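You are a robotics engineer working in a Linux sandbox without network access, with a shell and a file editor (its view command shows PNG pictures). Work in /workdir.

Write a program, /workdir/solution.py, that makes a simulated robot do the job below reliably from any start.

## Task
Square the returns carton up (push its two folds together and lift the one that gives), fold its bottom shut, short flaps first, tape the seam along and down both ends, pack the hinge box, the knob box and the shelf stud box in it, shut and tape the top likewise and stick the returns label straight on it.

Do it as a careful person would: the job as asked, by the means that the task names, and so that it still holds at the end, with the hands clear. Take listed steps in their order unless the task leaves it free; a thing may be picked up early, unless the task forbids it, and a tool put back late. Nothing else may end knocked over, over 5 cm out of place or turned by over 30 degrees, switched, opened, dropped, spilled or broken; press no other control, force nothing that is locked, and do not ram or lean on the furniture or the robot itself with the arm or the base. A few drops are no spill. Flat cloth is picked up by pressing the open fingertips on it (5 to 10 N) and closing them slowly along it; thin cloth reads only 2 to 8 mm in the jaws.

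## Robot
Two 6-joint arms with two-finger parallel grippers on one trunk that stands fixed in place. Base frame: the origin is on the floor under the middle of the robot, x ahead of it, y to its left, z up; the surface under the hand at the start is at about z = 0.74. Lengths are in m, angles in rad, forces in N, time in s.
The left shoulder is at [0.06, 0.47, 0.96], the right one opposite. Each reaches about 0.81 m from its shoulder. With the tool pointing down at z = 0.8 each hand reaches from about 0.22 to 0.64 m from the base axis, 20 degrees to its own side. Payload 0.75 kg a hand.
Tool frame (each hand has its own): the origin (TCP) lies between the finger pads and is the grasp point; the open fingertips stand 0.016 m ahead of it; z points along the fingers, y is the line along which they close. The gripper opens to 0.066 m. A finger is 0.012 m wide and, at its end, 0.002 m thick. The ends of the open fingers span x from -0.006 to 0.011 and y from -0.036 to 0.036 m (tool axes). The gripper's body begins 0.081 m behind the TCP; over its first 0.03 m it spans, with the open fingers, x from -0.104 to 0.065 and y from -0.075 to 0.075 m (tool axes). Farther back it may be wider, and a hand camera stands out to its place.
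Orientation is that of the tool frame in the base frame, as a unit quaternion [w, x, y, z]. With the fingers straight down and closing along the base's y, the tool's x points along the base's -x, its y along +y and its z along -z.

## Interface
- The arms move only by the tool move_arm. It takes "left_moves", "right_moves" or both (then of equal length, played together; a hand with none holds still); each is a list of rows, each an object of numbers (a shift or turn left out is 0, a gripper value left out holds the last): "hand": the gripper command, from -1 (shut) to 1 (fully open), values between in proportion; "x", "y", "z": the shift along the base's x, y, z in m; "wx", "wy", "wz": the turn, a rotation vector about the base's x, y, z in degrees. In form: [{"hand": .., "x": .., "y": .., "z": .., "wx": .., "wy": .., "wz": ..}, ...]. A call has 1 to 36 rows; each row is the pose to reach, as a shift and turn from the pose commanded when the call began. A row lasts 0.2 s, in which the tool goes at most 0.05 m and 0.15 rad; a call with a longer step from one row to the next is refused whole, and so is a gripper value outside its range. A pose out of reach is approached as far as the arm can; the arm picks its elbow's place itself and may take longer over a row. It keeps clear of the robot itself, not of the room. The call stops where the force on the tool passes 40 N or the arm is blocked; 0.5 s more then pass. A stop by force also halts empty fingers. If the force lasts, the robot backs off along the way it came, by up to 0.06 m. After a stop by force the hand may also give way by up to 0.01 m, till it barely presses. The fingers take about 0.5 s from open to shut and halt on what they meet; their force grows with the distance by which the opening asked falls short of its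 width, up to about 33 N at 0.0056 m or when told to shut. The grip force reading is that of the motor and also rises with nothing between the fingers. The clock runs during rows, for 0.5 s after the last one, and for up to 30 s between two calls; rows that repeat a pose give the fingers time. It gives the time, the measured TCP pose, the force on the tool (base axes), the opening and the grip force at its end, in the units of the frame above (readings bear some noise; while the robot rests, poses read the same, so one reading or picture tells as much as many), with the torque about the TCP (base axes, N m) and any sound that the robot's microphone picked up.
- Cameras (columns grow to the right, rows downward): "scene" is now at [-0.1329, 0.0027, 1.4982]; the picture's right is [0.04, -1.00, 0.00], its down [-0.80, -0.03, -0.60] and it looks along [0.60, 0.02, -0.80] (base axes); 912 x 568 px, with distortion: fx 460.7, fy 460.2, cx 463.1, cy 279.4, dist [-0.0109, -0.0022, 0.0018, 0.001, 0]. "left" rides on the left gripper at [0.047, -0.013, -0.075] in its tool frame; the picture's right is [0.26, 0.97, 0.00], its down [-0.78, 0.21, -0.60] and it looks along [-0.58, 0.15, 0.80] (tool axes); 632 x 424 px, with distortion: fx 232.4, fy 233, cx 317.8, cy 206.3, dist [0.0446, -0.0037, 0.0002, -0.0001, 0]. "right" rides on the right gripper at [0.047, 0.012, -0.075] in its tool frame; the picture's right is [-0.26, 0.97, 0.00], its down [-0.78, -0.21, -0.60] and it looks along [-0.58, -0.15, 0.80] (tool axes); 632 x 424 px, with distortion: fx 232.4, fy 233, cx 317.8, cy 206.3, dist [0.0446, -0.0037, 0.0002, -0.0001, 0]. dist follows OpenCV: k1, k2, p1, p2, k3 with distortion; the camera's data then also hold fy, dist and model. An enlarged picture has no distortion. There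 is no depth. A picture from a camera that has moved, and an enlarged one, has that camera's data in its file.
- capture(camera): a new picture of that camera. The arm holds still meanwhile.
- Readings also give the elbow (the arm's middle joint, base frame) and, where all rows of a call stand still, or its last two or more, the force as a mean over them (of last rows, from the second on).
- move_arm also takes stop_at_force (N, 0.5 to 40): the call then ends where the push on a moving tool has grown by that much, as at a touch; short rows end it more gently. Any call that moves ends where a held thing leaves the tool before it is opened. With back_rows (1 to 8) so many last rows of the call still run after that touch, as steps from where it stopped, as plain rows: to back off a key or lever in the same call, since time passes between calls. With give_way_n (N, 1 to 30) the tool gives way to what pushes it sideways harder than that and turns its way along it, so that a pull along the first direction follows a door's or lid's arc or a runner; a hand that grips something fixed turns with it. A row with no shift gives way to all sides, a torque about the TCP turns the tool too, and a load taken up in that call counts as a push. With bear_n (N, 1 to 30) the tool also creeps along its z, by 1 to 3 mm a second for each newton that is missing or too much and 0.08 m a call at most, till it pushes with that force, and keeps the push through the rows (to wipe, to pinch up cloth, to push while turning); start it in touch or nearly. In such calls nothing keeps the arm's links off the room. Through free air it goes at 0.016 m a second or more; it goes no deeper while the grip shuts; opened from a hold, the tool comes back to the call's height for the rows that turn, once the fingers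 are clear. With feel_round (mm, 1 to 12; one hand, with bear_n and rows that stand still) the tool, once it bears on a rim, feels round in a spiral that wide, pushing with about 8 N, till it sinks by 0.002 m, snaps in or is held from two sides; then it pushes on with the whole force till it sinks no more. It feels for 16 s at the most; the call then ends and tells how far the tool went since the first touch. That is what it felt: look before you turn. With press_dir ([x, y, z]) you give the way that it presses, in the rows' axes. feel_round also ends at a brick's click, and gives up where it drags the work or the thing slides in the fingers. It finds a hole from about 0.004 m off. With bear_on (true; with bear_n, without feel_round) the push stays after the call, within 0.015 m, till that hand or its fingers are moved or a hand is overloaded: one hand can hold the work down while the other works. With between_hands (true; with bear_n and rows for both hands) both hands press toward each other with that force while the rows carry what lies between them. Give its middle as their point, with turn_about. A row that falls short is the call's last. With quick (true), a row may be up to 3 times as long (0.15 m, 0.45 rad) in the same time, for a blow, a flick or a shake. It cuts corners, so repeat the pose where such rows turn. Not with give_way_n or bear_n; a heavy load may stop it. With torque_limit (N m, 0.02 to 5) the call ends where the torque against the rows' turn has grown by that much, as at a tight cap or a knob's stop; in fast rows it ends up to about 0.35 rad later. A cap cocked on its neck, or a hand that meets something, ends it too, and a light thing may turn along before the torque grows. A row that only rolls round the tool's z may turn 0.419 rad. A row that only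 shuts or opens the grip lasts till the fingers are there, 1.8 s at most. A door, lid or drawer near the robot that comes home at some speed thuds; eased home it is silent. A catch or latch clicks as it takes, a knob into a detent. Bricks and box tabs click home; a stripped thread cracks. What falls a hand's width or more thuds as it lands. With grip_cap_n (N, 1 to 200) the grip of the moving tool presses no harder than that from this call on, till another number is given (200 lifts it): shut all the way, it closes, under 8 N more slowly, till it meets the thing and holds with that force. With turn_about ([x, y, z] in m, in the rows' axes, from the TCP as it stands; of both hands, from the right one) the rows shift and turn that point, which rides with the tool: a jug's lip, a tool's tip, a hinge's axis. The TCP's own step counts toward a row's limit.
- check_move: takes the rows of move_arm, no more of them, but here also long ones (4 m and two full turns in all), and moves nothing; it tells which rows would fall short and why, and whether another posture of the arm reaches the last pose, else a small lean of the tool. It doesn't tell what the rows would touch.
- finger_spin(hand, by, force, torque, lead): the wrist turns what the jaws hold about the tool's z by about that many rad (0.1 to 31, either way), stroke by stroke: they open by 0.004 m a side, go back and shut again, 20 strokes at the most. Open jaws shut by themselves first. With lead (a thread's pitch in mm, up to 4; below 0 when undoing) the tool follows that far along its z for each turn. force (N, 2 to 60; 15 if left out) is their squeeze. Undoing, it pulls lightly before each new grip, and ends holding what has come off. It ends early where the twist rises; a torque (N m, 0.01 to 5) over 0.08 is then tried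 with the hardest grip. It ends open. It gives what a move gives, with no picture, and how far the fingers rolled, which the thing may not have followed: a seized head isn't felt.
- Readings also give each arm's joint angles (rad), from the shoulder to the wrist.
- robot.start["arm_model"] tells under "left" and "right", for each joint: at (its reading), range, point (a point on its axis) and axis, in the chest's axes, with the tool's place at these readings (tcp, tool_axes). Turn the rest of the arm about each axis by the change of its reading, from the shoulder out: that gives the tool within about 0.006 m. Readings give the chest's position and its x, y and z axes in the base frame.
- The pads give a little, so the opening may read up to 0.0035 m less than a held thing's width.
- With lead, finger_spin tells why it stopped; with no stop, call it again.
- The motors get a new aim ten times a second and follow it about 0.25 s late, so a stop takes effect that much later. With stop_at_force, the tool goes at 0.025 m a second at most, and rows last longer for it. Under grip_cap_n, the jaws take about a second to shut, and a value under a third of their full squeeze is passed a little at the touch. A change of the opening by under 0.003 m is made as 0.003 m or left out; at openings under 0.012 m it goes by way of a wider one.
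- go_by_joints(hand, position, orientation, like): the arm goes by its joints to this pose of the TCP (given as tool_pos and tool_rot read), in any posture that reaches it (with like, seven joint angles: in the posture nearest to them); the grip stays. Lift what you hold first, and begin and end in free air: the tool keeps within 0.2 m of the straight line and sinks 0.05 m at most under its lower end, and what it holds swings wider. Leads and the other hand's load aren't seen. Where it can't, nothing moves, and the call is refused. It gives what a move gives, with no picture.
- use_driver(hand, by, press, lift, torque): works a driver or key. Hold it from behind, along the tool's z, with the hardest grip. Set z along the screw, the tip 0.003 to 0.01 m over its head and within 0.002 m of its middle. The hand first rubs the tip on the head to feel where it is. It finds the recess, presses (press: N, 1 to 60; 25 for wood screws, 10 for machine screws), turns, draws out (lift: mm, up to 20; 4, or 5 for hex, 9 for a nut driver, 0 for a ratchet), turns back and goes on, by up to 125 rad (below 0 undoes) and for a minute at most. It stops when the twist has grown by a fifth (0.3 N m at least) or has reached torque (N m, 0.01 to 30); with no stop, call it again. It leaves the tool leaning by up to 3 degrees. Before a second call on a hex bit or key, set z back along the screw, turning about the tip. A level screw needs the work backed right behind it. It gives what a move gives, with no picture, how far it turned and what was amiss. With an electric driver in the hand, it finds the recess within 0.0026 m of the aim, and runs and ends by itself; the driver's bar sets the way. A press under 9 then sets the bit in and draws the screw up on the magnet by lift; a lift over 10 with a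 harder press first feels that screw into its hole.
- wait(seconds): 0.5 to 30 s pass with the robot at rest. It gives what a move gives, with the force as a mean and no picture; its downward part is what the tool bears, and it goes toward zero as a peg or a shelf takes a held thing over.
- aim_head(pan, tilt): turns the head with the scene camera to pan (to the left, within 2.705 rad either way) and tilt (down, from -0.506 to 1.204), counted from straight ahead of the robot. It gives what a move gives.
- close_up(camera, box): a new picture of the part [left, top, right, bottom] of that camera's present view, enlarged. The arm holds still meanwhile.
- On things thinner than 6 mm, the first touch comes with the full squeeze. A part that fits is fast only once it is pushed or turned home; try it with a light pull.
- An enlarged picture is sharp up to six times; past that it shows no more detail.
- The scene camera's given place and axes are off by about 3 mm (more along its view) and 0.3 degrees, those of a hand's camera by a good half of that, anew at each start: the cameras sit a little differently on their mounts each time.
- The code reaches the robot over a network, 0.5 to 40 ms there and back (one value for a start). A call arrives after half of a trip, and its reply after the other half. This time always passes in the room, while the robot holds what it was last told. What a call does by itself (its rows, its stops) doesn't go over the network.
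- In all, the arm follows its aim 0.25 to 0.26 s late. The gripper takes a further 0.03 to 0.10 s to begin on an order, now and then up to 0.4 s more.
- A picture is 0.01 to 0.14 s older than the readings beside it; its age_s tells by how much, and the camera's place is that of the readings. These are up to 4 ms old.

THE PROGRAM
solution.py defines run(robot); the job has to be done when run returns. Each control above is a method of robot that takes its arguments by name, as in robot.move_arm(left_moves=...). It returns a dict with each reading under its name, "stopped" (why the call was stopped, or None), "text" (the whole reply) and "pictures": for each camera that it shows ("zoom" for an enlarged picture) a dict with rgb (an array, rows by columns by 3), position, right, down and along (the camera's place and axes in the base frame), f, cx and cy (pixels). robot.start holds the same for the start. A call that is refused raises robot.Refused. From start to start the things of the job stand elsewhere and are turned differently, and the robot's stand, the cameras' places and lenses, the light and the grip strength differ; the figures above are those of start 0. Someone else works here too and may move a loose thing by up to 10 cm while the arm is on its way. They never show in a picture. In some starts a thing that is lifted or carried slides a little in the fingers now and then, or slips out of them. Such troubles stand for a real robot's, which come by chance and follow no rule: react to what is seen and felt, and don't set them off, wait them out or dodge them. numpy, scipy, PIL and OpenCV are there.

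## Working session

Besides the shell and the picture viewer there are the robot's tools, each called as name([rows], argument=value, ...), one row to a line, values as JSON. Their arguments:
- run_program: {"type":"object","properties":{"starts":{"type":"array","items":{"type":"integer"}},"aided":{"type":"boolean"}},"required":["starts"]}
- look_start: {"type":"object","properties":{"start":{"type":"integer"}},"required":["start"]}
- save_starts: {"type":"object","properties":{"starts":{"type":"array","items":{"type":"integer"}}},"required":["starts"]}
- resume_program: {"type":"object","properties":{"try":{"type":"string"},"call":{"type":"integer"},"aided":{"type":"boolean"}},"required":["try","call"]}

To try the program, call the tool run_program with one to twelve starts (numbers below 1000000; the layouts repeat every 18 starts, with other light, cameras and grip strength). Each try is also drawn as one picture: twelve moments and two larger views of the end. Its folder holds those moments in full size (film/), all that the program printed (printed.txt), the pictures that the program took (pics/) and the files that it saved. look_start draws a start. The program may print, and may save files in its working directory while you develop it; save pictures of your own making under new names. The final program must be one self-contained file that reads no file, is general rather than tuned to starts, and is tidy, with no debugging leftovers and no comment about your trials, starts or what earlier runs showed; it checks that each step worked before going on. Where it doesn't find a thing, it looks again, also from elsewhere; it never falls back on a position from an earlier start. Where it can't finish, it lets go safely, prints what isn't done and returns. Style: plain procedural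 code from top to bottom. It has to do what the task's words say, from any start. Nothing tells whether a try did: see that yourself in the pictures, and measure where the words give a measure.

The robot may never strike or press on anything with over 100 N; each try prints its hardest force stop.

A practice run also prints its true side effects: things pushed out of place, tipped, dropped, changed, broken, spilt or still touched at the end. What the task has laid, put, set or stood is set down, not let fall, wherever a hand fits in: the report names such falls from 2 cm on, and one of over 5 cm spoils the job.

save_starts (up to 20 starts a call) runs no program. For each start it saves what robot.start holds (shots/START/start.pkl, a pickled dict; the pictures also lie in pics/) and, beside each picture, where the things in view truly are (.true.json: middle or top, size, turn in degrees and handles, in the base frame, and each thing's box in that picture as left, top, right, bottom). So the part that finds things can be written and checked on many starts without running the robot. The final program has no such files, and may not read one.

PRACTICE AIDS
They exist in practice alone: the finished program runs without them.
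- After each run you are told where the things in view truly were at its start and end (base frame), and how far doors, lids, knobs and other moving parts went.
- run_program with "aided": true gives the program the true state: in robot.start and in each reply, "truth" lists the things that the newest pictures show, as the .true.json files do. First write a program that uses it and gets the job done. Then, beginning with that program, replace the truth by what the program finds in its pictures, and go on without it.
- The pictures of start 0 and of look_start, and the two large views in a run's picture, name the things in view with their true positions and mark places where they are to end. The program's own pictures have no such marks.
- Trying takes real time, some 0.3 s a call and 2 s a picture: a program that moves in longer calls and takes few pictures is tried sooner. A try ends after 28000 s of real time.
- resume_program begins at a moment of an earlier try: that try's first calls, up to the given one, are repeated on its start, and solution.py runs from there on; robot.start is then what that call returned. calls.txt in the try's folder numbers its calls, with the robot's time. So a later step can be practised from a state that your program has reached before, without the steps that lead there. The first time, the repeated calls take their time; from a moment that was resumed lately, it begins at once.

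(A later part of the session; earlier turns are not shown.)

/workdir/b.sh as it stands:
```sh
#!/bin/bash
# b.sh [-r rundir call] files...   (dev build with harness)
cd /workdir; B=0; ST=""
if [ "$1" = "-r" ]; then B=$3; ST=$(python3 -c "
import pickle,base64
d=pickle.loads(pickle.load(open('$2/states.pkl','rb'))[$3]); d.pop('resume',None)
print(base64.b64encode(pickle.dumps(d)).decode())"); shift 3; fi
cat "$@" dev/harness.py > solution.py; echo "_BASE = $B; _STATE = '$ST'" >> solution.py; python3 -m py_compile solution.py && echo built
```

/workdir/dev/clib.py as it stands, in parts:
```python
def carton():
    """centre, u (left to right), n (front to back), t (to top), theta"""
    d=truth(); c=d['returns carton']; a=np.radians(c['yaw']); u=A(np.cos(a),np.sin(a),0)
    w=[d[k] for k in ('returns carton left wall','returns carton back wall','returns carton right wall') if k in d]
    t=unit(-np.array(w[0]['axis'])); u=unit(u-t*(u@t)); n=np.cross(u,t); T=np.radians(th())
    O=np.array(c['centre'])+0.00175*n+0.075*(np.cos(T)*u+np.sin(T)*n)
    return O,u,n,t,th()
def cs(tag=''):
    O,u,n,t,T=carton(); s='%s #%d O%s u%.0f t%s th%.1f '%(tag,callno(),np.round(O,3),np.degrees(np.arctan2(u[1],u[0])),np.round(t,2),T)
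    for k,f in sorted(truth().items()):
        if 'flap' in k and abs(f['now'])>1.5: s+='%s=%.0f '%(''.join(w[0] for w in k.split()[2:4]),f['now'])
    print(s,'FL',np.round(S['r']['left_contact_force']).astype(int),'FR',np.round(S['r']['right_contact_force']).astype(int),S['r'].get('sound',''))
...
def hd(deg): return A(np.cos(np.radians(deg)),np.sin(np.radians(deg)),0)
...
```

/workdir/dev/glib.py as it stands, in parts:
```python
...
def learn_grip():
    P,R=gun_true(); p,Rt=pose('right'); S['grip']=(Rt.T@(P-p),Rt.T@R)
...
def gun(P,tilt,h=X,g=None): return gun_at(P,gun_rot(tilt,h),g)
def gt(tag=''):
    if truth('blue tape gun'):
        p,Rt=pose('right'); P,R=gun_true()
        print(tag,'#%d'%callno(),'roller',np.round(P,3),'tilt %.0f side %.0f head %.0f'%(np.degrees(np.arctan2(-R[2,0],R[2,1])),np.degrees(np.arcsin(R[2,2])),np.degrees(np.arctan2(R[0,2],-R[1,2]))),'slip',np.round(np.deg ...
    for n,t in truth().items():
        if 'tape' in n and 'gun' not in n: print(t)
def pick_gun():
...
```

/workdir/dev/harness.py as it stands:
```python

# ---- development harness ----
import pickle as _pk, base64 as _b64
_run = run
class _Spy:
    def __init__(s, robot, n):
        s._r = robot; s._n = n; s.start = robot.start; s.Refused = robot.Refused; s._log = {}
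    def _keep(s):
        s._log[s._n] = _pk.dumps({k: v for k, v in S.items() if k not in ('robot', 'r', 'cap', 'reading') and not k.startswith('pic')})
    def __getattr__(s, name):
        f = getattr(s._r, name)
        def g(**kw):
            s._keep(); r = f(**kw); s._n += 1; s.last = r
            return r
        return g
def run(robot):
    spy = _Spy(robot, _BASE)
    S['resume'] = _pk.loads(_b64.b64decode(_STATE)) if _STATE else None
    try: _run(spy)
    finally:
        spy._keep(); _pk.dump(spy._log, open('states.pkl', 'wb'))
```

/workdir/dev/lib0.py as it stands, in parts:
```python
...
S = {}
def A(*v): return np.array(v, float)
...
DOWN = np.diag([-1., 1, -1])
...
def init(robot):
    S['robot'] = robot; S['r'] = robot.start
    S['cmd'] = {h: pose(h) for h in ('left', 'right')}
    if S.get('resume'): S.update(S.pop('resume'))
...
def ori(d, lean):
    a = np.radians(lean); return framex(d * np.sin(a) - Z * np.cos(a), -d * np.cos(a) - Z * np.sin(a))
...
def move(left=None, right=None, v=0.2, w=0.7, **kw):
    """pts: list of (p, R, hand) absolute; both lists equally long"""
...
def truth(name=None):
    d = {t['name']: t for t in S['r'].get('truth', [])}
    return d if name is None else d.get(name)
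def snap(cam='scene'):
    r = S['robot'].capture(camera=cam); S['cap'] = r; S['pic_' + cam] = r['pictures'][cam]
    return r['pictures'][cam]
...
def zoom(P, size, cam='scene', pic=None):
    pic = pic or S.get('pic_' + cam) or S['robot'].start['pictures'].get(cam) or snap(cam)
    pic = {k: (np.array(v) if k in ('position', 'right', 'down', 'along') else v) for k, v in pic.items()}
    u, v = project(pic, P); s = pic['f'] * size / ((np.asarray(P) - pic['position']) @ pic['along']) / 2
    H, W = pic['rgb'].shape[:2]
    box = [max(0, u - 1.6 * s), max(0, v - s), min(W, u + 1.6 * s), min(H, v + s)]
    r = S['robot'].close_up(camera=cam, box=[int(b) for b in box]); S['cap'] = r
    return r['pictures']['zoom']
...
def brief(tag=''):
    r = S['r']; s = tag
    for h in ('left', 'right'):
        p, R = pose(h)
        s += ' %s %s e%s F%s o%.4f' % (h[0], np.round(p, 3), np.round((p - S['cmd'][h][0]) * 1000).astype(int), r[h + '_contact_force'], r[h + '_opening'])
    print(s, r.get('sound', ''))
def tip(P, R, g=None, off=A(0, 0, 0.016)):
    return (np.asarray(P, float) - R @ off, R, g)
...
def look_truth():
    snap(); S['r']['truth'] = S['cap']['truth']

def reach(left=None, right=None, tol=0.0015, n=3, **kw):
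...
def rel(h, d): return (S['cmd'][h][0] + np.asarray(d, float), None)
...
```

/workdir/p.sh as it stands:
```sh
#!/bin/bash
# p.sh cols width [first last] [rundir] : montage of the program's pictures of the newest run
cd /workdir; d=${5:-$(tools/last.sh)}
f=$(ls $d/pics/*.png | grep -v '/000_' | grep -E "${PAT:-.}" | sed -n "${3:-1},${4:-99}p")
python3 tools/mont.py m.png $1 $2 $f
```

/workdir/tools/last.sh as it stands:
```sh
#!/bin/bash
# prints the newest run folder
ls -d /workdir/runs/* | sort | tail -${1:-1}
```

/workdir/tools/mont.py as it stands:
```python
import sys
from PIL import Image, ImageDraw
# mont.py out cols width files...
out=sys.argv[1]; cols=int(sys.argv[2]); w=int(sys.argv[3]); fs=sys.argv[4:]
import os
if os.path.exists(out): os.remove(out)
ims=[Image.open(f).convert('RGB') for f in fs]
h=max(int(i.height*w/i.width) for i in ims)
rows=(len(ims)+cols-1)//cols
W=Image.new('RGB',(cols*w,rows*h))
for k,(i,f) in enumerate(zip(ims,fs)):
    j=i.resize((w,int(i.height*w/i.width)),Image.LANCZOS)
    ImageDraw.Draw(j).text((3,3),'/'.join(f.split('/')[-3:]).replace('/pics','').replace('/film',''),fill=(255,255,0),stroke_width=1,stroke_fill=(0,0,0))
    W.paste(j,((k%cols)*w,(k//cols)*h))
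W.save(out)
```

```bash
cd /workdir; cat $(tools/last.sh)/printed.txt | cut -c1-170 | head -14; PAT=zoom ./p.sh 2 700
```

```text
deep #135 O[ 0.368 -0.04   0.869] u-89 t[-0.   -0.02 -1.  ] th87.8 bb=-14 fb=-2 ft=4 lb=148 rb=144  FL [ 0 -7  7] FR [-2  4 13] 
real 26.38031315803528
  released #137 O[ 0.369 -0.042  0.866] u-89 t[-0. -0. -1.] th87.4 bb=-14 ft=2 lb=96 rb=96  FL [ 2 -1 -2] FR [ 0  0 -2] 
deep #138 O[ 0.366 -0.039  0.868] u-88 t[-0.   -0.02 -1.  ] th87.3 bb=-14 fb=-2 ft=5 lb=148 rb=145  FL [ 0 -7  7] FR [-2  4 11] 
real 26.144412994384766
  released #140 O[ 0.367 -0.039  0.866] u-88 t[-0. -0. -1.] th87.4 bb=-14 lb=96 rb=97  FL [ 3 -3 -1] FR [ 0  0 -2] 
pre #146 O[ 0.367 -0.039  0.866] u-88 t[-0. -0. -1.] th87.4 bb=-14 ft=2 lb=96 rb=97  FL [0 0 0] FR [-2 -2  1] 
-90 #147 O[ 0.368 -0.039  0.866] u-87 t[-0. -0. -1.] th87.4 lb=96 rb=97  FL [ 5 -3 -1] FR [-2 -2  1] 
-60 #148 O[ 0.369 -0.043  0.866] u-61 t[-0. -0. -1.] th87.4 lb=94 rb=94  FL [ 4 -2 -2] FR [-2 -1  0] 
-30 #149 O[ 0.369 -0.038  0.866] u-29 t[-0. -0. -1.] th87.4 lb=94 rb=94  FL [ 4 -2 -2] FR [-3 -1  1] 
0 #150 O[ 0.373 -0.036  0.866] u2 t[-0. -0. -1.] th87.4 bb=-14 lb=94 rb=94  FL [ 2 -2 -2] FR [-4 -3  1] 
off #151 O[ 0.373 -0.036  0.866] u2 t[-0. -0. -1.] th87.4 bb=-14 lb=94 rb=94  FL [ 3 -2 -2] FR [ 4  1 -3] 
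pre #157 O[ 0.373 -0.036  0.866] u2 t[-0. -0. -1.] th87.4 bb=-14 lb=94 rb=94  FL [-3  2  0] FR [1 2 0] 
0 #158 O[ 0.375 -0.041  0.866] u0 t[-0. -0. -1.] th87.4 bb=-14 lb=93 rb=93  FL [-2  4  0] FR [-2 -2 -1] 
```

View /workdir/m.png

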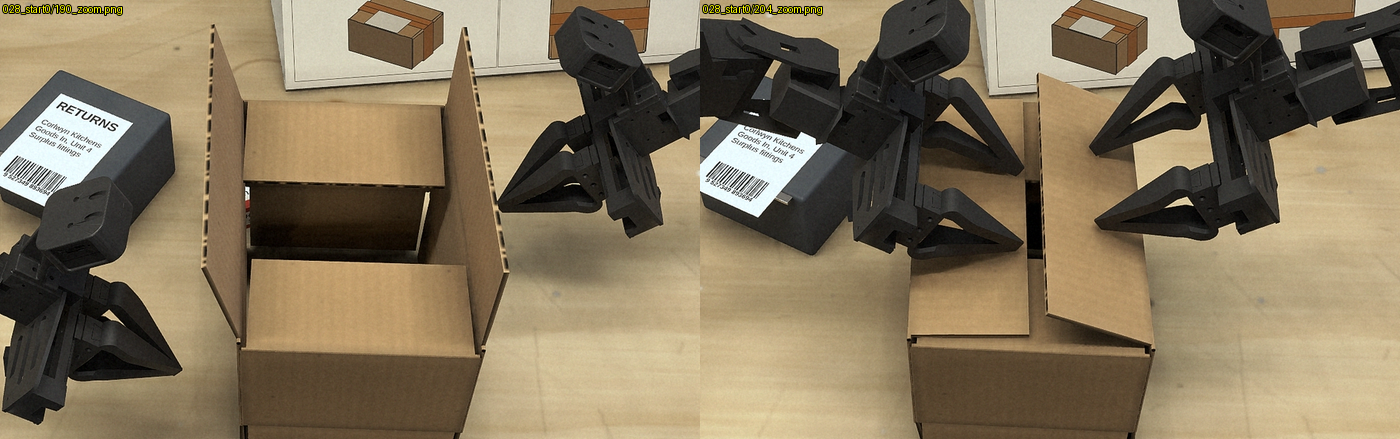

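```bash
cd /workdir
cat > dev/e16.py <<'E'
def run(robot):
    init(robot); look_truth()
    O,u,n,t,T=carton(); d=-n; top=O[2]+0.054
    C=A(O[0],O[1],top); E=A(0.011,0,0.016)
    move(right=tip(C+d*0.03-Z*0.012,ori(-d,55),1,E),left=tip(C-d*0.03-Z*0.012,ori(d,55),1,E),v=0.05); cs('shut')
    move(right=tip(C+d*0.04-Z*0.012,ori(-d,55),1,E),left=tip(C-d*0.03-Z*0.008,ori(d,66),1,E),v=0.05); cs('shut')
    move(left=tip(C+d*0.014-u*0.045-Z*0.004,ori(d,66),0,E),v=0.05); cs('slide')
    move(left=tip(C+d*0.014-u*0.045-Z*0.016,ori(d,66),0,E),v=0.05); cs('press'); brief()
    move(right=rel('right',A(0,-0.05,0.06))); cs('alone'); zoom(C,0.25)
    move(right=(A(0.3,-0.35,1.05),DOWN,1)); look_truth()
    pick_gun(); cs()
E
./b.sh -r runs/028_start0 166 dev/lib0.py dev/clib.py dev/glib.py dev/e16.py
```

```text
built
```

resume_program(try="runs/028_start0", call=166, aided=true)

```text
start 0: the program crashed; ended at 292 s after 9 calls; force stops 0; side effects: rt carton back bottom is still touched; rt carton front bottom is still touched; picture: runs/029_start0/film.png
truly, at the start (base frame, m): returns carton middle [0.375, -0.132, 0.742], turned -90.0 degrees; hinge box middle [0.338, 0.208, 0.759], turned -56.0 degrees; returns carton inside top [0.331, -0.133, 0.818], turned -90.0 degrees; knob box middle [0.325, 0.058, 0.759], turned 24.0 degrees; shelf stud box middle [0.531, 0.038, 0.754], turned 117.0 degrees; returns label middle [0.523, 0.204, 0.815], turned -117.0 degrees; returns carton left wall middle [0.375, -0.097, 0.748], turned to 2.0 degrees (shut 90.0, open 0.0); returns carton left bottom flap middle [0.29, -0.098, 0.748], turned to 0.0 degrees (shut 90.0, open 0.0); returns carton front bottom flap middle [0.287, -0.133, 0.742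], turned to 0.0 degrees (shut 90.0, open 0.0); label feeder middle [0.546, 0.193, 0.777], turned -117.0 degrees; returns carton left top flap middle [0.46, -0.097, 0.748], turned to 0.0 degrees (shut 90.0, open 0.0); returns carton front top flap middle [0.464, -0.132, 0.742], turned to 0.0 degrees (shut 90.0, open 0.0); returns carton back wall middle [0.376, -0.282, 0.751], turned to 178.0 degrees (shut 90.0, open 0.0); returns carton back bottom flap middle [0.288, -0.283, 0.751], turned to 0.0 degrees (shut 90.0, open 0.0); returns carton back top flap middle [0.465, -0.282, 0.751], turned to 0.0 degrees (shut 90.0, open 0.0)
truly, at the end (base frame, m): returns carton middle [0.377, -0.103, 0.866], turned 2.0 degrees; hinge box middle [0.301, 0.423, 0.759], turned 0.0 degrees; returns carton inside top [0.375, -0.027, 0.911], turned 2.0 degrees; knob box middle [0.292, 0.335, 0.759], turned 0.0 degrees; shelf stud box middle [0.531, 0.038, 0.754], turned 117.0 degrees; returns label middle [0.523, 0.204, 0.815], turned -117.0 degrees; returns carton left bottom flap middle [0.304, -0.03, 0.913], turned to 89.8 degrees (shut 90.0, open 0.0); returns carton back bottom flap middle [0.38, 0.012, 0.918], turned to 88.5 degrees (shut 90.0, open 0.0); returns carton front bottom flap middle [0.376, -0.065, 0.917], turned to 90.0 degrees (shut 90.0, open 0.0); returns carton left wall middle [0.266, -0.029, 0.866], turned to 87.6 degrees (shut 90.0, open 0.0); returns carton back wall middle [0.379, 0.05, 0.866], turned to 92.4 degrees (shut 90.0, open 0.0); returns carton right bottom flap middle [0.452, -0.023, 0.913], turned to 89.7 degrees (shut 90.0, open 0.0); returns carton right wall middle [0.49, -0.023, 0.866], turned to 87.6 degrees (shut 90.0, open 0.0);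 returns carton left top flap middle [0.266, -0.029, 0.782], turned to 0.4 degrees (shut 90.0, open 0.0); returns carton back top flap middle [0.379, 0.05, 0.778], turned to 0.3 degrees (shut 90.0, open 0.0); returns carton front top flap middle [0.377, -0.101, 0.778], turned to 3.7 degrees (shut 90.0, open 0.0)
truly, parts that move: returns carton left wall turns from 90 (shut) to 0 (open) degrees: 2 at the start, 2 to 87.8 on the way, 87.6 at the end; returns carton left bottom flap turns from 90 (shut) to 0 (open) degrees: 0 at the start, 0 to 147.9 on the way, 89.8 at the end; returns carton front bottom flap turns from 90 (shut) to 0 (open) degrees: 0 at the start, -2.6 to 90.4 on the way, 90 at the end; returns carton left top flap turns from 90 (shut) to 0 (open) degrees: 0 at the start, 0 to 0.5 on the way, 0.4 at the end; returns carton front top flap turns from 90 (shut) to 0 (open) degrees: 0 at the start, -4 to 4.8 on the way, 3.7 at the end; returns carton back wall turns from 90 (shut) to 0 (open) degrees: 178 at the start, 92.2 to 178 on the way, 92.4 at the end; returns carton back bottom flap turns from 90 (shut) to 0 (open) degrees: 0 at the start, -14.3 to 90.4 on the way, 88.5 at the end; returns carton back top flap turns from 90 (shut) to 0 (open) degrees: 0 at the start, 0 to 8 on the way, 0.3 at the end
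shut #168 O[ 0.378 -0.021  0.866] u2 t[-0. -0. -1.] th87.4 bb=90 bt=4 fb=90 lb=93 rb=92  FL [ 2 -2  7] FR [-2 -2  6] 
shut #169 O[ 0.378 -0.023  0.866] u2 t[-0. -0. -1.] th87.4 bb=83 bt=3 fb=90 lb=93 rb=92  FL [ 1 -1  5] FR [2 2 6] 
slide #170 O[ 0.377 -0.025  0.866] u2 t[-0. -0. -1.] th87.6 bb=86 fb=90 ft=3 lb=92 rb=90  FL [2 2 3] FR [2 1 5] 
press #171 O[ 0.377 -0.026  0.866] u2 t[-0. -0. -1.] th87.6 bb=89 fb=90 ft=4 lb=92 rb=90  FL [1 2 6] FR [1 2 6] 
 l [ 0.34  -0.022  0.931] e[ 7  1 10] F[0.7, 1.6, 5.6] o0.0332 r [ 0.381 -0.06   0.936] e[1 4 9] F[1.0, 2.3, 6.2] o0.0658 
alone #172 O[ 0.377 -0.026  0.866] u2 t[-0. -0. -1.] th87.6 bb=88 fb=90 ft=4 lb=90 rb=90  FL [0 2 5] FR [ 3  2 -2] 
Traceback (most recent call last):
  File "solution.py", line 276, in run
    try: _run(spy)
         ~~~~^^^^^
  File "solution.py", line 257, in run
    pick_gun(); cs()
    ~~~~~~~~^^
  File "solution.py", line 239, in pick_gun
    g=truth('blue tape gun'); c=np.array(g['centre']); Rg=rot(Z,g['yaw']); P=c+Rg@A(GA,-0.0175,0); R=Rg@DOWN
                                         ~^^^^^^^^^^
TypeError: 'NoneType' object is not subscriptable
```

```bash
cd /workdir; ./p.sh 2 700
```

```text
(no output)
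```

```bash
cd /workdir; head -12 dev/g2.py; cat > dev/e17.py <<'E'
def run(robot):
    init(robot)
    S['r']=robot.aim_head(pan=-0.4,tilt=0.9); look_truth()
    if not truth('blue tape gun'):
        move(right=(A(0.22,-0.55,0.98),DOWN,1)); look_truth()
    pick_gun(); cs()
    O,u,n,t,T=carton(); top=O[2]+0.054; far=A(O[0],O[1],top)+u*0.1135
    move(right=gun(far+A(0.05,-0.12,0.03),60,hd(-15)))
    reach(right=gun(far+A(0.04,0,-0.05),88,u)); look_truth(); learn_grip(); gt('pre'); cs()
    reach(right=gun(far+A(0.025,0,-0.05),88,u)); gt('pre')
    zoom(far,0.35)
E
./b.sh -r runs/029_start0 175 dev/lib0.py dev/clib.py dev/glib.py dev/e17.py
```

```text
def run(robot):
    init(robot)
    RL=ori(-Y,40)
    move(left=tip(A(0.4,-0.08,0.82),RL,0),right=(A(0.46,-0.56,0.92),DOWN,0.4))
    move(left=tip(A(0.4,-0.08,0.745),RL),v=0.06)
    snap('right'); S['r']['truth']=S['cap']['truth']
    pick_gun()
    move(right=gun(A(0.47,-0.27,0.83),70),w=0.5); gt('60'); learn_grip()
    reach(right=gun(A(0.47,-0.27,0.78),70),w=0.5); gt('60')
    for i in range(5):
        move(right=rel('right',-Z*0.006),v=0.03); gt('dn')
    zoom(A(0.48,-0.27,0.78),0.15)
built
```

resume_program(try="runs/029_start0", call=175, aided=true)

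```text
start 0: the program ran to its end; ended at 318 s after 21 calls; force stops 0; side effects: rt carton back bottom is still touched; rt carton front bottom is still touched; rt gun is still touched; picture: runs/030_start0/film.png
truly, at the start (base frame, m): returns carton middle [0.375, -0.132, 0.742], turned -90.0 degrees; hinge box middle [0.338, 0.208, 0.759], turned -56.0 degrees; returns carton inside top [0.331, -0.133, 0.818], turned -90.0 degrees; knob box middle [0.325, 0.058, 0.759], turned 24.0 degrees; shelf stud box middle [0.531, 0.038, 0.754], turned 117.0 degrees; returns label middle [0.523, 0.204, 0.815], turned -117.0 degrees; returns carton left wall middle [0.375, -0.097, 0.748], turned to 2.0 degrees (shut 90.0, open 0.0); returns carton left bottom flap middle [0.29, -0.098, 0.748], turned to 0.0 degrees (shut 90.0, open 0.0); returns carton front bottom flap middle [0.287, -0.133, 0.742], turned to 0.0 degrees (shut 90.0, open 0.0); label feeder middle [0.546, 0.193, 0.777], turned -117.0 degrees; returns carton left top flap middle [0.46, -0.097, 0.748], turned to 0.0 degrees (shut 90.0, open 0.0); returns carton front top flap middle [0.464, -0.132, 0.742], turned to 0.0 degrees (shut 90.0, open 0.0); returns carton back wall middle [0.376, -0.282, 0.751], turned to 178.0 degrees (shut 90.0, open 0.0); returns carton back bottom flap middle [0.288, -0.283, 0.751], turned to 0.0 degrees (shut 90.0, open 0.0); returns carton back top flap middle [0.465, -0.282, 0.751], turned to 0.0 degrees (shut 90.0, open 0.0)
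truly, at the end (base frame, m): returns carton middle [0.377, -0.103, 0.866], turned 2.0 degrees; hinge box middle [0.301, 0.423, 0.759], turned 0.0 degrees; returns carton inside top [0.375, -0.027, 0.911], turned 2.0 degrees; knob box middle [0.292, 0.335, 0.759], turned 0.0 degrees; returns label middle [0.523, 0.204, 0.815], turned -117.0 degrees; returns carton left bottom flap middle [0.304, -0.03, 0.913], turned to 89.8 degrees (shut 90.0, open 0.0); returns carton back bottom flap middle [0.38, 0.012, 0.918], turned to 88.3 degrees (shut 90.0, open 0.0); returns carton front bottom flap middle [0.376, -0.065, 0.917], turned to 89.8 degrees (shut 90.0, open 0.0); blue tape gun middle [0.561, -0.02, 1.014], turned 23.0 degrees; returns carton left wall middle [0.266, -0.03, 0.866], turned to 87.6 degrees (shut 90.0, open 0.0); returns carton back wall middle [0.379, 0.05, 0.866], turned to 92.4 degrees (shut 90.0, open 0.0); returns carton right bottom flap middle [0.452, -0.023, 0.913], turned to 89.7 degrees (shut 90.0, open 0.0); returns carton right wall middle [0.49, -0.024, 0.866], turned to 87.6 degrees (shut 90.0, open 0.0); returns carton left top flap middle [0.266, -0.03, 0.781], turned to 0.4 degrees (shut 90.0, open 0.0); returns carton back top flap middle [0.379, 0.05, 0.778], turned to 0.3 degrees (shut 90.0, open 0.0); returns carton front top flap middle [0.377, -0.101, 0.778], turned to 3.8 degrees (shut 90.0, open 0.0)
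truly, parts that move: returns carton left wall turns from 90 (shut) to 0 (open) degrees: 2 at the start, 2 to 87.6 on the way, 87.6 at the end; returns carton left bottom flap turns from 90 (shut) to 0 (open) degrees: 0 at the start, 0 to 92.7 on the way, 89.8 at the end; returns carton front bottom flap turns from 90 (shut) to 0 (open) degrees: 0 at the start, 0 to 90.4 on the way, 89.8 at the end; returns carton left top flap turns from 90 (shut) to 0 (open) degrees: 0 at the start, 0 to 0.5 on the way, 0.4 at the end; returns carton front top flap turns from 90 (shut) to 0 (open) degrees: 0 at the start, -3.3 to 3.8 on the way, 3.8 at the end; returns carton back wall turns from 90 (shut) to 0 (open) degrees: 178 at the start, 92.4 to 178 on the way, 92.4 at the end; returns carton back bottom flap turns from 90 (shut) to 0 (open) degrees: 0 at the start, 0 to 90.4 on the way, 88.3 at the end; returns carton back top flap turns from 90 (shut) to 0 (open) degrees: 0 at the start, 0 to 0.3 on the way, 0.3 at the end
grip #183 roller [ 0.65  -0.566  0.769] tilt -134 side 90 head -123 slip [-0.  1. -1.] F [0.4, -0.4, 2.9] 0.0218 
rolled #184 roller [ 0.638 -0.588  0.758] tilt 28 side 27 head -11 slip [2. 2. 0.] F [-3.2, 1.6, -1.1] 0.0218 
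up #185 roller [ 0.587 -0.535  0.82 ] tilt 45 side 3 head -27 slip [2. 2. 1.] F [2.8, -2.2, -6.1] 0.0218 
 #185 O[ 0.377 -0.026  0.866] u2 t[-0. -0. -1.] th87.6 bb=88 fb=90 ft=4 lb=90 rb=90  FL [1 1 6] FR [ 3 -2 -6] 
pre #191 roller [ 0.52  -0.027  0.866] tilt 90 side 2 head 7 slip [ 4. -1.  1.] F [4.2, 2.3, -5.5] 0.0218 
 #191 O[ 0.377 -0.026  0.866] u2 t[-0. -0. -1.] th87.6 bb=88 fb=90 ft=4 lb=90 rb=90  FL [2 1 5] FR [ 4  2 -6] 
pre #195 roller [ 0.516 -0.019  0.871] tilt 88 side -1 head 1 slip [ 4. -0.  0.] F [-0.2, 0.1, -6.6] 0.0218
```

```bash
cd /workdir; ./p.sh 2 800 -2 2>/dev/null; ls $(tools/last.sh)/pics; d=$(tools/last.sh); python3 tools/mont.py m.png 2 800 $(ls $d/pics/*.png | tail -2)
```

```text
216_scene.json
216_scene.png
218_scene.json
218_scene.png
233_scene.json
233_scene.png
238_zoom.json
238_zoom.png
```

View /workdir/m.png

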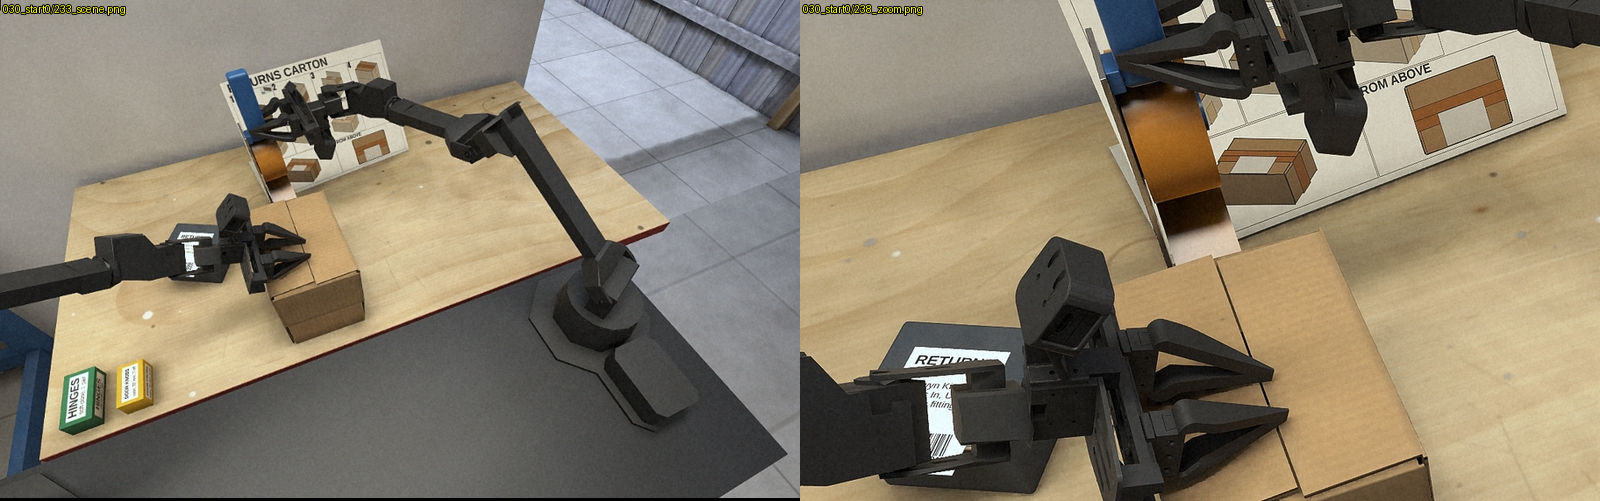

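```bash
cd /workdir
cat > dev/e18.py <<'E'
def run(robot):
    init(robot)
    snap('right'); S['r']['truth']=S['cap']['truth']; print([t['name'] for t in S['cap']['truth']])
    look_truth()
    O,u,n,t,T=carton(); top=O[2]+0.054; far=A(O[0],O[1],top)+u*0.1145
    move(left=rel('left',-Z*0.006-u*0.02))
    move(right=rel('right',-Y*0.006-Z*0.006))
    for i in range(4):
        move(right=rel('right',-u*0.007),v=0.03); gt('in'); cs()
    snap('right')
    for i in range(3):
        move(right=rel('right',Z*0.018),v=0.04); gt('up'); cs()
    snap('right')
    for a,tl in ((30,80),(60,65),(90,50)):
        a=np.radians(a); move(right=gun(far+(u*np.cos(a)+Z*np.sin(a))*0.006+Z*0.008,tl,u),v=0.04,w=0.3); gt('edge'); cs()
    snap('right')
    for s in (0.025,0.05):
        move(right=gun(far-u*s+Z*0.008,45,u),v=0.04,w=0.3); gt('top'); cs()
    snap('right'); zoom(far,0.25)
E
./b.sh -r runs/030_start0 196 dev/lib0.py dev/clib.py dev/glib.py dev/e18.py
```

```text
built
```

resume_program(try="runs/030_start0", call=196, aided=true)

```text
start 0: the program ran to its end; ended at 335 s after 21 calls; force stops 0; side effects: rt carton back bottom is still touched; rt carton front bottom is still touched; rt gun is still touched; picture: runs/031_start0/film.png
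truly, at the start (base frame, m): returns carton middle [0.375, -0.132, 0.742], turned -90.0 degrees; hinge box middle [0.338, 0.208, 0.759], turned -56.0 degrees; returns carton inside top [0.331, -0.133, 0.818], turned -90.0 degrees; knob box middle [0.325, 0.058, 0.759], turned 24.0 degrees; shelf stud box middle [0.531, 0.038, 0.754], turned 117.0 degrees; returns label middle [0.523, 0.204, 0.815], turned -117.0 degrees; returns carton left wall middle [0.375, -0.097, 0.748], turned to 2.0 degrees (shut 90.0, open 0.0); returns carton left bottom flap middle [0.29, -0.098, 0.748], turned to 0.0 degrees (shut 90.0, open 0.0); returns carton front bottom flap middle [0.287, -0.133, 0.742], turned to 0.0 degrees (shut 90.0, open 0.0); label feeder middle [0.546, 0.193, 0.777], turned -117.0 degrees; returns carton left top flap middle [0.46, -0.097, 0.748], turned to 0.0 degrees (shut 90.0, open 0.0); returns carton front top flap middle [0.464, -0.132, 0.742], turned to 0.0 degrees (shut 90.0, open 0.0); returns carton back wall middle [0.376, -0.282, 0.751], turned to 178.0 degrees (shut 90.0, open 0.0); returns carton back bottom flap middle [0.288, -0.283, 0.751], turned to 0.0 degrees (shut 90.0, open 0.0); returns carton back top flap middle [0.465, -0.282, 0.751], turned to 0.0 degrees (shut 90.0, open 0.0)
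truly, at the end (base frame, m): returns carton middle [0.358, -0.108, 0.866], turned 2.0 degrees; hinge box middle [0.301, 0.423, 0.759], turned 0.0 degrees; returns carton inside top [0.356, -0.031, 0.911], turned 2.0 degrees; knob box middle [0.292, 0.335, 0.759], turned 0.0 degrees; returns label middle [0.523, 0.204, 0.815], turned -117.0 degrees; returns carton left bottom flap middle [0.285, -0.035, 0.913], turned to 90.2 degrees (shut 90.0, open 0.0); returns carton back bottom flap middle [0.361, 0.008, 0.918], turned to 89.2 degrees (shut 90.0, open 0.0); returns carton front bottom flap middle [0.357, -0.07, 0.917], turned to 90.3 degrees (shut 90.0, open 0.0); blue tape gun middle [0.381, -0.025, 1.065], turned 5.0 degrees; returns carton left wall middle [0.247, -0.034, 0.866], turned to 87.6 degrees (shut 90.0, open 0.0); returns carton back wall middle [0.36, 0.046, 0.866], turned to 92.4 degrees (shut 90.0, open 0.0); returns carton right bottom flap middle [0.433, -0.028, 0.913], turned to 90.1 degrees (shut 90.0, open 0.0); returns carton right wall middle [0.471, -0.028, 0.866], turned to 87.6 degrees (shut 90.0, open 0.0); returns carton left top flap middle [0.248, -0.034, 0.782], turned to 0.4 degrees (shut 90.0, open 0.0); returns carton back top flap middle [0.36, 0.046, 0.778], turned to 0.2 degrees (shut 90.0, open 0.0); returns carton front top flap middle [0.358, -0.106, 0.778], turned to 2.2 degrees (shut 90.0, open 0.0)
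truly, parts that move: returns carton left wall turns from 90 (shut) to 0 (open) degrees: 2 at the start, 2 to 87.6 on the way, 87.6 at the end; returns carton left bottom flap turns from 90 (shut) to 0 (open) degrees: 0 at the start, 0 to 90.2 on the way, 90.2 at the end; returns carton front bottom flap turns from 90 (shut) to 0 (open) degrees: 0 at the start, 0 to 90.3 on the way, 90.3 at the end; returns carton left top flap turns from 90 (shut) to 0 (open) degrees: 0 at the start, 0 to 0.4 on the way, 0.4 at the end; returns carton front top flap turns from 90 (shut) to 0 (open) degrees: 0 at the start, 0 to 3.8 on the way, 2.2 at the end; returns carton back wall turns from 90 (shut) to 0 (open) degrees: 178 at the start, 92.4 to 178 on the way, 92.4 at the end; returns carton back bottom flap turns from 90 (shut) to 0 (open) degrees: 0 at the start, 0 to 89.2 on the way, 89.2 at the end; returns carton back top flap turns from 90 (shut) to 0 (open) degrees: 0 at the start, -0.1 to 0.5 on the way, 0.2 at the end
0.866] u1 t[-0. -0. -1.] th87.6 bb=89 fb=90 ft=2 lb=90 rb=90  FL [ 5 -1  8] FR [ 8  4 -6] 
in #202 roller [ 0.502 -0.025  0.869] tilt 88 side -1 head 1 slip [ 3. -0.  1.] F [7.4, 3.7, -4.2] 0.0218 
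 #202 O[ 0.368 -0.028  0.866] u1 t[-0. -0. -1.] th87.6 bb=89 fb=90 ft=2 lb=90 rb=90  FL [ 3 -2  8] FR [ 7  4 -4] 
in #203 roller [ 0.494 -0.025  0.87 ] tilt 88 side -1 head 1 slip [ 3. -0.  1.] F [6.1, 3.3, -5.9] 0.0218 
 #203 O[ 0.368 -0.028  0.866] u1 t[-0. -0. -1.] th87.6 bb=89 fb=90 ft=2 lb=90 rb=90  FL [ 5 -1  8] FR [ 6  3 -6] 
in #204 roller [ 0.492 -0.028  0.87 ] tilt 87 side -1 head 1 slip [ 3. -0.  1.] F [7.8, 3.4, -5.7] 0.0218 
 #204 O[ 0.368 -0.028  0.866] u1 t[-0. -0. -1.] th87.6 bb=89 fb=90 ft=2 lb=90 rb=90  FL [ 5 -1  8] FR [ 8  3 -6] 
up #206 roller [ 0.492 -0.029  0.882] tilt 87 side -1 head 1 slip [ 4. -0.  0.] F [2.4, 0.1, -6.2] 0.0218 
 #206 O[ 0.368 -0.028  0.867] u1 t[-0. -0. -1.] th87.6 bb=89 fb=90 ft=2 lb=90 rb=90  FL [4 0 9] FR [ 2  0 -6] 
up #207 roller [ 0.494 -0.026  0.9  ] tilt 87 side -1 head -2 slip [ 1. -0. -0.] F [1.4, 0.3, -6.5] 0.0218 
 #207 O[ 0.368 -0.028  0.867] u1 t[-0. -0. -1.] th87.6 bb=89 fb=90 ft=2 lb=90 rb=90  FL [ 4 -1  9] FR [ 1  0 -6] 
up #208 roller [ 0.493 -0.027  0.918] tilt 87 side -1 head 1 slip [ 4. -0. -0.] F [1.3, 0.1, -5.3] 0.0218 
 #208 O[ 0.368 -0.028  0.866] u1 t[-0. -0. -1.] th87.6 bb=89 fb=90 ft=2 lb=90 rb=90  FL [ 4 -1  8] FR [ 1  0 -5] 
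edge #210 roller [ 0.496 -0.022  0.906] tilt 83 side 1 head -1 slip [ 1. -0.  0.] F [5.8, 4.0, -5.3] 0.0218 
 #210 O[ 0.368 -0.028  0.866] u1 t[-0. -0. -1.] th87.6 bb=89 fb=90 lb=90 rb=90  FL [ 4 -2  9] FR [ 6  4 -5] 
edge #211 roller [ 0.494 -0.021  0.911] tilt 67 side -0 head -0 slip [ 1.  1. -0.] F [5.0, 1.9, -5.0] 0.0218 
 #211 O[ 0.368 -0.028  0.866] u1 t[-0. -0. -1.] th87.6 bb=89 fb=90 lb=90 rb=90  FL [ 5 -2  8] FR [ 5  2 -5] 
edge #212 roller [ 0.493 -0.02   0.915] tilt 52 side -1 head 2 slip [2. 2. 1.] F [5.9, 2.7, -4.2] 0.0218 
 #212 O[ 0.368 -0.028  0.866] u1 t[-0. -0. -1.] th87.6 bb=89 fb=90 lb=90 rb=90  FL [ 5 -1  8] FR [ 6  3 -4] 
top #214 roller [ 0.481 -0.024  0.923] tilt 45 side -2 head 1 slip [ 1.  3. -1.] F [8.1, 2.8, -4.0] 0.0218 
 #214 O[ 0.358 -0.031  0.866] u2 t[-0. -0. -1.] th87.6 bb=89 fb=90 lb=90 rb=90  FL [ 2 -1  9] FR [ 8  3 -4] 
top #215 roller [ 0.449 -0.017  0.931] tilt 43 side -2 head 3 slip [ 2.  3. -2.] F [2.8, 2.0, -1.5] 0.022 
 #215 O[ 0.358 -0.031  0.866] u2 t[-0. -0. -1.] th87.6 bb=89 fb=90 lb=90 rb=90  FL [ 2 -2  8] FR [ 3  2 -2]
```

```bash
cd /workdir; d=$(tools/last.sh); head -16 $d/printed.txt | cut -c1-250; python3 tools/mont.py m.png 3 632 $(ls $d/pics/*.png | grep -v scene| tail -6)
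```

```text
['returns carton', 'hinge box', 'returns carton inside', 'knob box', 'returns label', 'returns carton left bottom flap', 'returns carton back bottom flap', 'returns carton front bottom flap', 'blue tape gun', 'returns carton left wall', 'returns cart
in #201 roller [ 0.507 -0.023  0.867] tilt 88 side -1 head 1 slip [ 3. -0.  1.] F [7.6, 3.7, -5.7] 0.0218 
 #201 O[ 0.368 -0.028  0.866] u1 t[-0. -0. -1.] th87.6 bb=89 fb=90 ft=2 lb=90 rb=90  FL [ 5 -1  8] FR [ 8  4 -6] 
in #202 roller [ 0.502 -0.025  0.869] tilt 88 side -1 head 1 slip [ 3. -0.  1.] F [7.4, 3.7, -4.2] 0.0218 
 #202 O[ 0.368 -0.028  0.866] u1 t[-0. -0. -1.] th87.6 bb=89 fb=90 ft=2 lb=90 rb=90  FL [ 3 -2  8] FR [ 7  4 -4] 
in #203 roller [ 0.494 -0.025  0.87 ] tilt 88 side -1 head 1 slip [ 3. -0.  1.] F [6.1, 3.3, -5.9] 0.0218 
 #203 O[ 0.368 -0.028  0.866] u1 t[-0. -0. -1.] th87.6 bb=89 fb=90 ft=2 lb=90 rb=90  FL [ 5 -1  8] FR [ 6  3 -6] 
in #204 roller [ 0.492 -0.028  0.87 ] tilt 87 side -1 head 1 slip [ 3. -0.  1.] F [7.8, 3.4, -5.7] 0.0218 
 #204 O[ 0.368 -0.028  0.866] u1 t[-0. -0. -1.] th87.6 bb=89 fb=90 ft=2 lb=90 rb=90  FL [ 5 -1  8] FR [ 8  3 -6] 
up #206 roller [ 0.492 -0.029  0.882] tilt 87 side -1 head 1 slip [ 4. -0.  0.] F [2.4, 0.1, -6.2] 0.0218 
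 #206 O[ 0.368 -0.028  0.867] u1 t[-0. -0. -1.] th87.6 bb=89 fb=90 ft=2 lb=90 rb=90  FL [4 0 9] FR [ 2  0 -6] 
up #207 roller [ 0.494 -0.026  0.9  ] tilt 87 side -1 head -2 slip [ 1. -0. -0.] F [1.4, 0.3, -6.5] 0.0218 
 #207 O[ 0.368 -0.028  0.867] u1 t[-0. -0. -1.] th87.6 bb=89 fb=90 ft=2 lb=90 rb=90  FL [ 4 -1  9] FR [ 1  0 -6] 
up #208 roller [ 0.493 -0.027  0.918] tilt 87 side -1 head 1 slip [ 4. -0. -0.] F [1.3, 0.1, -5.3] 0.0218 
 #208 O[ 0.368 -0.028  0.866] u1 t[-0. -0. -1.] th87.6 bb=89 fb=90 ft=2 lb=90 rb=90  FL [ 4 -1  8] FR [ 1  0 -5] 
edge #210 roller [ 0.496 -0.022  0.906] tilt 83 side 1 head -1 slip [ 1. -0.  0.] F [5.8, 4.0, -5.3] 0.0218 
```

View /workdir/m.png

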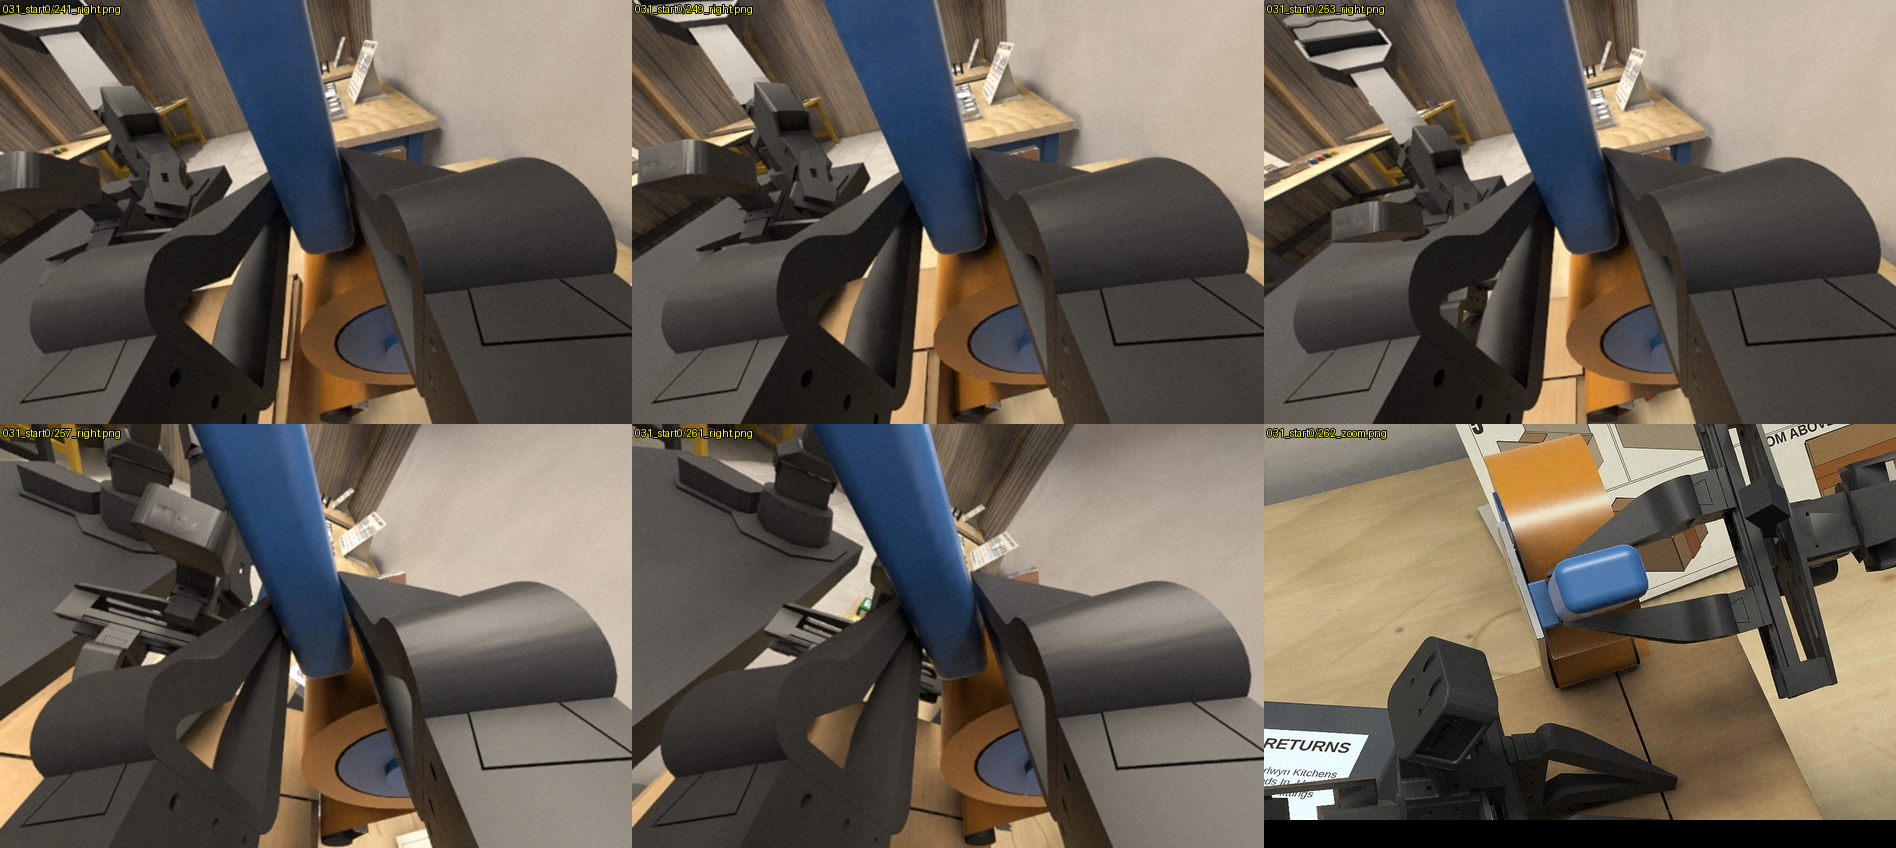

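```bash
cd /workdir; cat > dev/e19.py <<'E'
def run(robot):
    init(robot)
    robot.close_up(camera='right',box=[280,340,440,424])
    look_truth(); print([t['name'] for t in S['cap']['truth'] if 'carton' not in t['name']])
    move(right=rel('right',-X*0.03-Z*0.004),v=0.04); gt(); 
    robot.close_up(camera='right',box=[280,340,440,424])
    move(right=rel('right',Z*0.03-Y*0.01),v=0.04); gt(); cs()
    robot.close_up(camera='right',box=[250,300,470,424])
    zoom(A(0.44,-0.03,0.92),0.15)
    move(right=rel('right',Z*0.03-Y*0.08),v=0.04); gt(); cs()
    zoom(A(0.44,-0.03,0.92),0.15); snap('left')
E
./b.sh -r runs/031_start0 217 dev/lib0.py dev/clib.py dev/glib.py dev/e19.py
```

```text
built
```

resume_program(try="runs/031_start0", call=217, aided=true)

```text
start 0: the program ran to its end; ended at 341 s after 10 calls; force stops 0; side effects: rt carton back bottom is still touched; rt carton front bottom is still touched; rt gun is still touched; picture: runs/032_start0/film.png
truly, at the start (base frame, m): returns carton middle [0.375, -0.132, 0.742], turned -90.0 degrees; hinge box middle [0.338, 0.208, 0.759], turned -56.0 degrees; returns carton inside top [0.331, -0.133, 0.818], turned -90.0 degrees; knob box middle [0.325, 0.058, 0.759], turned 24.0 degrees; shelf stud box middle [0.531, 0.038, 0.754], turned 117.0 degrees; returns label middle [0.523, 0.204, 0.815], turned -117.0 degrees; returns carton left wall middle [0.375, -0.097, 0.748], turned to 2.0 degrees (shut 90.0, open 0.0); returns carton left bottom flap middle [0.29, -0.098, 0.748], turned to 0.0 degrees (shut 90.0, open 0.0); returns carton front bottom flap middle [0.287, -0.133, 0.742], turned to 0.0 degrees (shut 90.0, open 0.0); label feeder middle [0.546, 0.193, 0.777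], turned -117.0 degrees; returns carton left top flap middle [0.46, -0.097, 0.748], turned to 0.0 degrees (shut 90.0, open 0.0); returns carton front top flap middle [0.464, -0.132, 0.742], turned to 0.0 degrees (shut 90.0, open 0.0); returns carton back wall middle [0.376, -0.282, 0.751], turned to 178.0 degrees (shut 90.0, open 0.0); returns carton back bottom flap middle [0.288, -0.283, 0.751], turned to 0.0 degrees (shut 90.0, open 0.0); returns carton back top flap middle [0.465, -0.282, 0.751], turned to 0.0 degrees (shut 90.0, open 0.0)
truly, at the end (base frame, m): returns carton middle [0.358, -0.108, 0.866], turned 2.0 degrees; hinge box middle [0.301, 0.423, 0.759], turned 0.0 degrees; returns carton inside top [0.356, -0.031, 0.911], turned 2.0 degrees; knob box middle [0.292, 0.335, 0.759], turned 0.0 degrees; returns label middle [0.523, 0.204, 0.815], turned -117.0 degrees; returns carton left bottom flap middle [0.285, -0.035, 0.913], turned to 90.2 degrees (shut 90.0, open 0.0); returns carton back bottom flap middle [0.361, 0.008, 0.918], turned to 89.2 degrees (shut 90.0, open 0.0); returns carton front bottom flap middle [0.357, -0.07, 0.917], turned to 90.3 degrees (shut 90.0, open 0.0); blue tape gun middle [0.348, -0.112, 1.115], turned 5.0 degrees; returns carton left wall middle [0.247, -0.034, 0.866], turned to 87.6 degrees (shut 90.0, open 0.0); returns carton back wall middle [0.36, 0.046, 0.866], turned to 92.4 degrees (shut 90.0, open 0.0); returns carton right bottom flap middle [0.433, -0.028, 0.913], turned to 90.1 degrees (shut 90.0, open 0.0); returns carton right wall middle [0.471, -0.028, 0.866], turned to 87.6 degrees (shut 90.0, open 0.0); returns carton left top flap middle [0.248, -0.034, 0.782], turned to 0.4 degrees (shut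 90.0, open 0.0); returns carton back top flap middle [0.36, 0.046, 0.778], turned to 0.2 degrees (shut 90.0, open 0.0); returns carton front top flap middle [0.358, -0.106, 0.778], turned to 2.2 degrees (shut 90.0, open 0.0)
truly, parts that move: returns carton left wall turns from 90 (shut) to 0 (open) degrees: 2 at the start, 2 to 87.6 on the way, 87.6 at the end; returns carton left bottom flap turns from 90 (shut) to 0 (open) degrees: 0 at the start, 0 to 90.2 on the way, 90.2 at the end; returns carton front bottom flap turns from 90 (shut) to 0 (open) degrees: 0 at the start, 0 to 90.3 on the way, 90.3 at the end; returns carton left top flap turns from 90 (shut) to 0 (open) degrees: 0 at the start, 0 to 0.4 on the way, 0.4 at the end; returns carton front top flap turns from 90 (shut) to 0 (open) degrees: 0 at the start, 0 to 3.8 on the way, 2.2 at the end; returns carton back wall turns from 90 (shut) to 0 (open) degrees: 178 at the start, 92.4 to 178 on the way, 92.4 at the end; returns carton back bottom flap turns from 90 (shut) to 0 (open) degrees: 0 at the start, 0 to 89.2 on the way, 89.2 at the end; returns carton back top flap turns from 90 (shut) to 0 (open) degrees: 0 at the start, -0.1 to 0.5 on the way, 0.2 at the end
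['hinge box', 'knob box', 'returns label', 'blue tape gun']
 #220 roller [ 0.423 -0.018  0.932] tilt 42 side -2 head 3 slip [ 2.  2. -2.] F [3.5, 1.5, -0.6] 0.022 
 #222 roller [ 0.404 -0.026  0.938] tilt 47 side -1 head 4 slip [2. 3. 1.] F [1.2, 1.2, -6.6] 0.0218 
 #222 O[ 0.358 -0.031  0.866] u2 t[-0. -0. -1.] th87.6 bb=89 fb=90 ft=2 lb=90 rb=90  FL [ 2 -2  8] FR [ 1  1 -7] 
 #225 roller [ 0.407 -0.104  0.977] tilt 47 side -2 head 3 slip [1. 2. 1.] F [2.8, 2.5, -3.9] 0.0218 
 #225 O[ 0.358 -0.031  0.866] u2 t[-0. -0. -1.] th87.6 bb=89 fb=90 ft=2 lb=90 rb=90  FL [ 2 -1  9] FR [ 3  2 -4]
```

```bash
cd /workdir; d=$(tools/last.sh); python3 tools/mont.py m.png 3 632 $(ls $d/pics/*.png | grep -v scene| tail -6)
```

```text
(no output)
```

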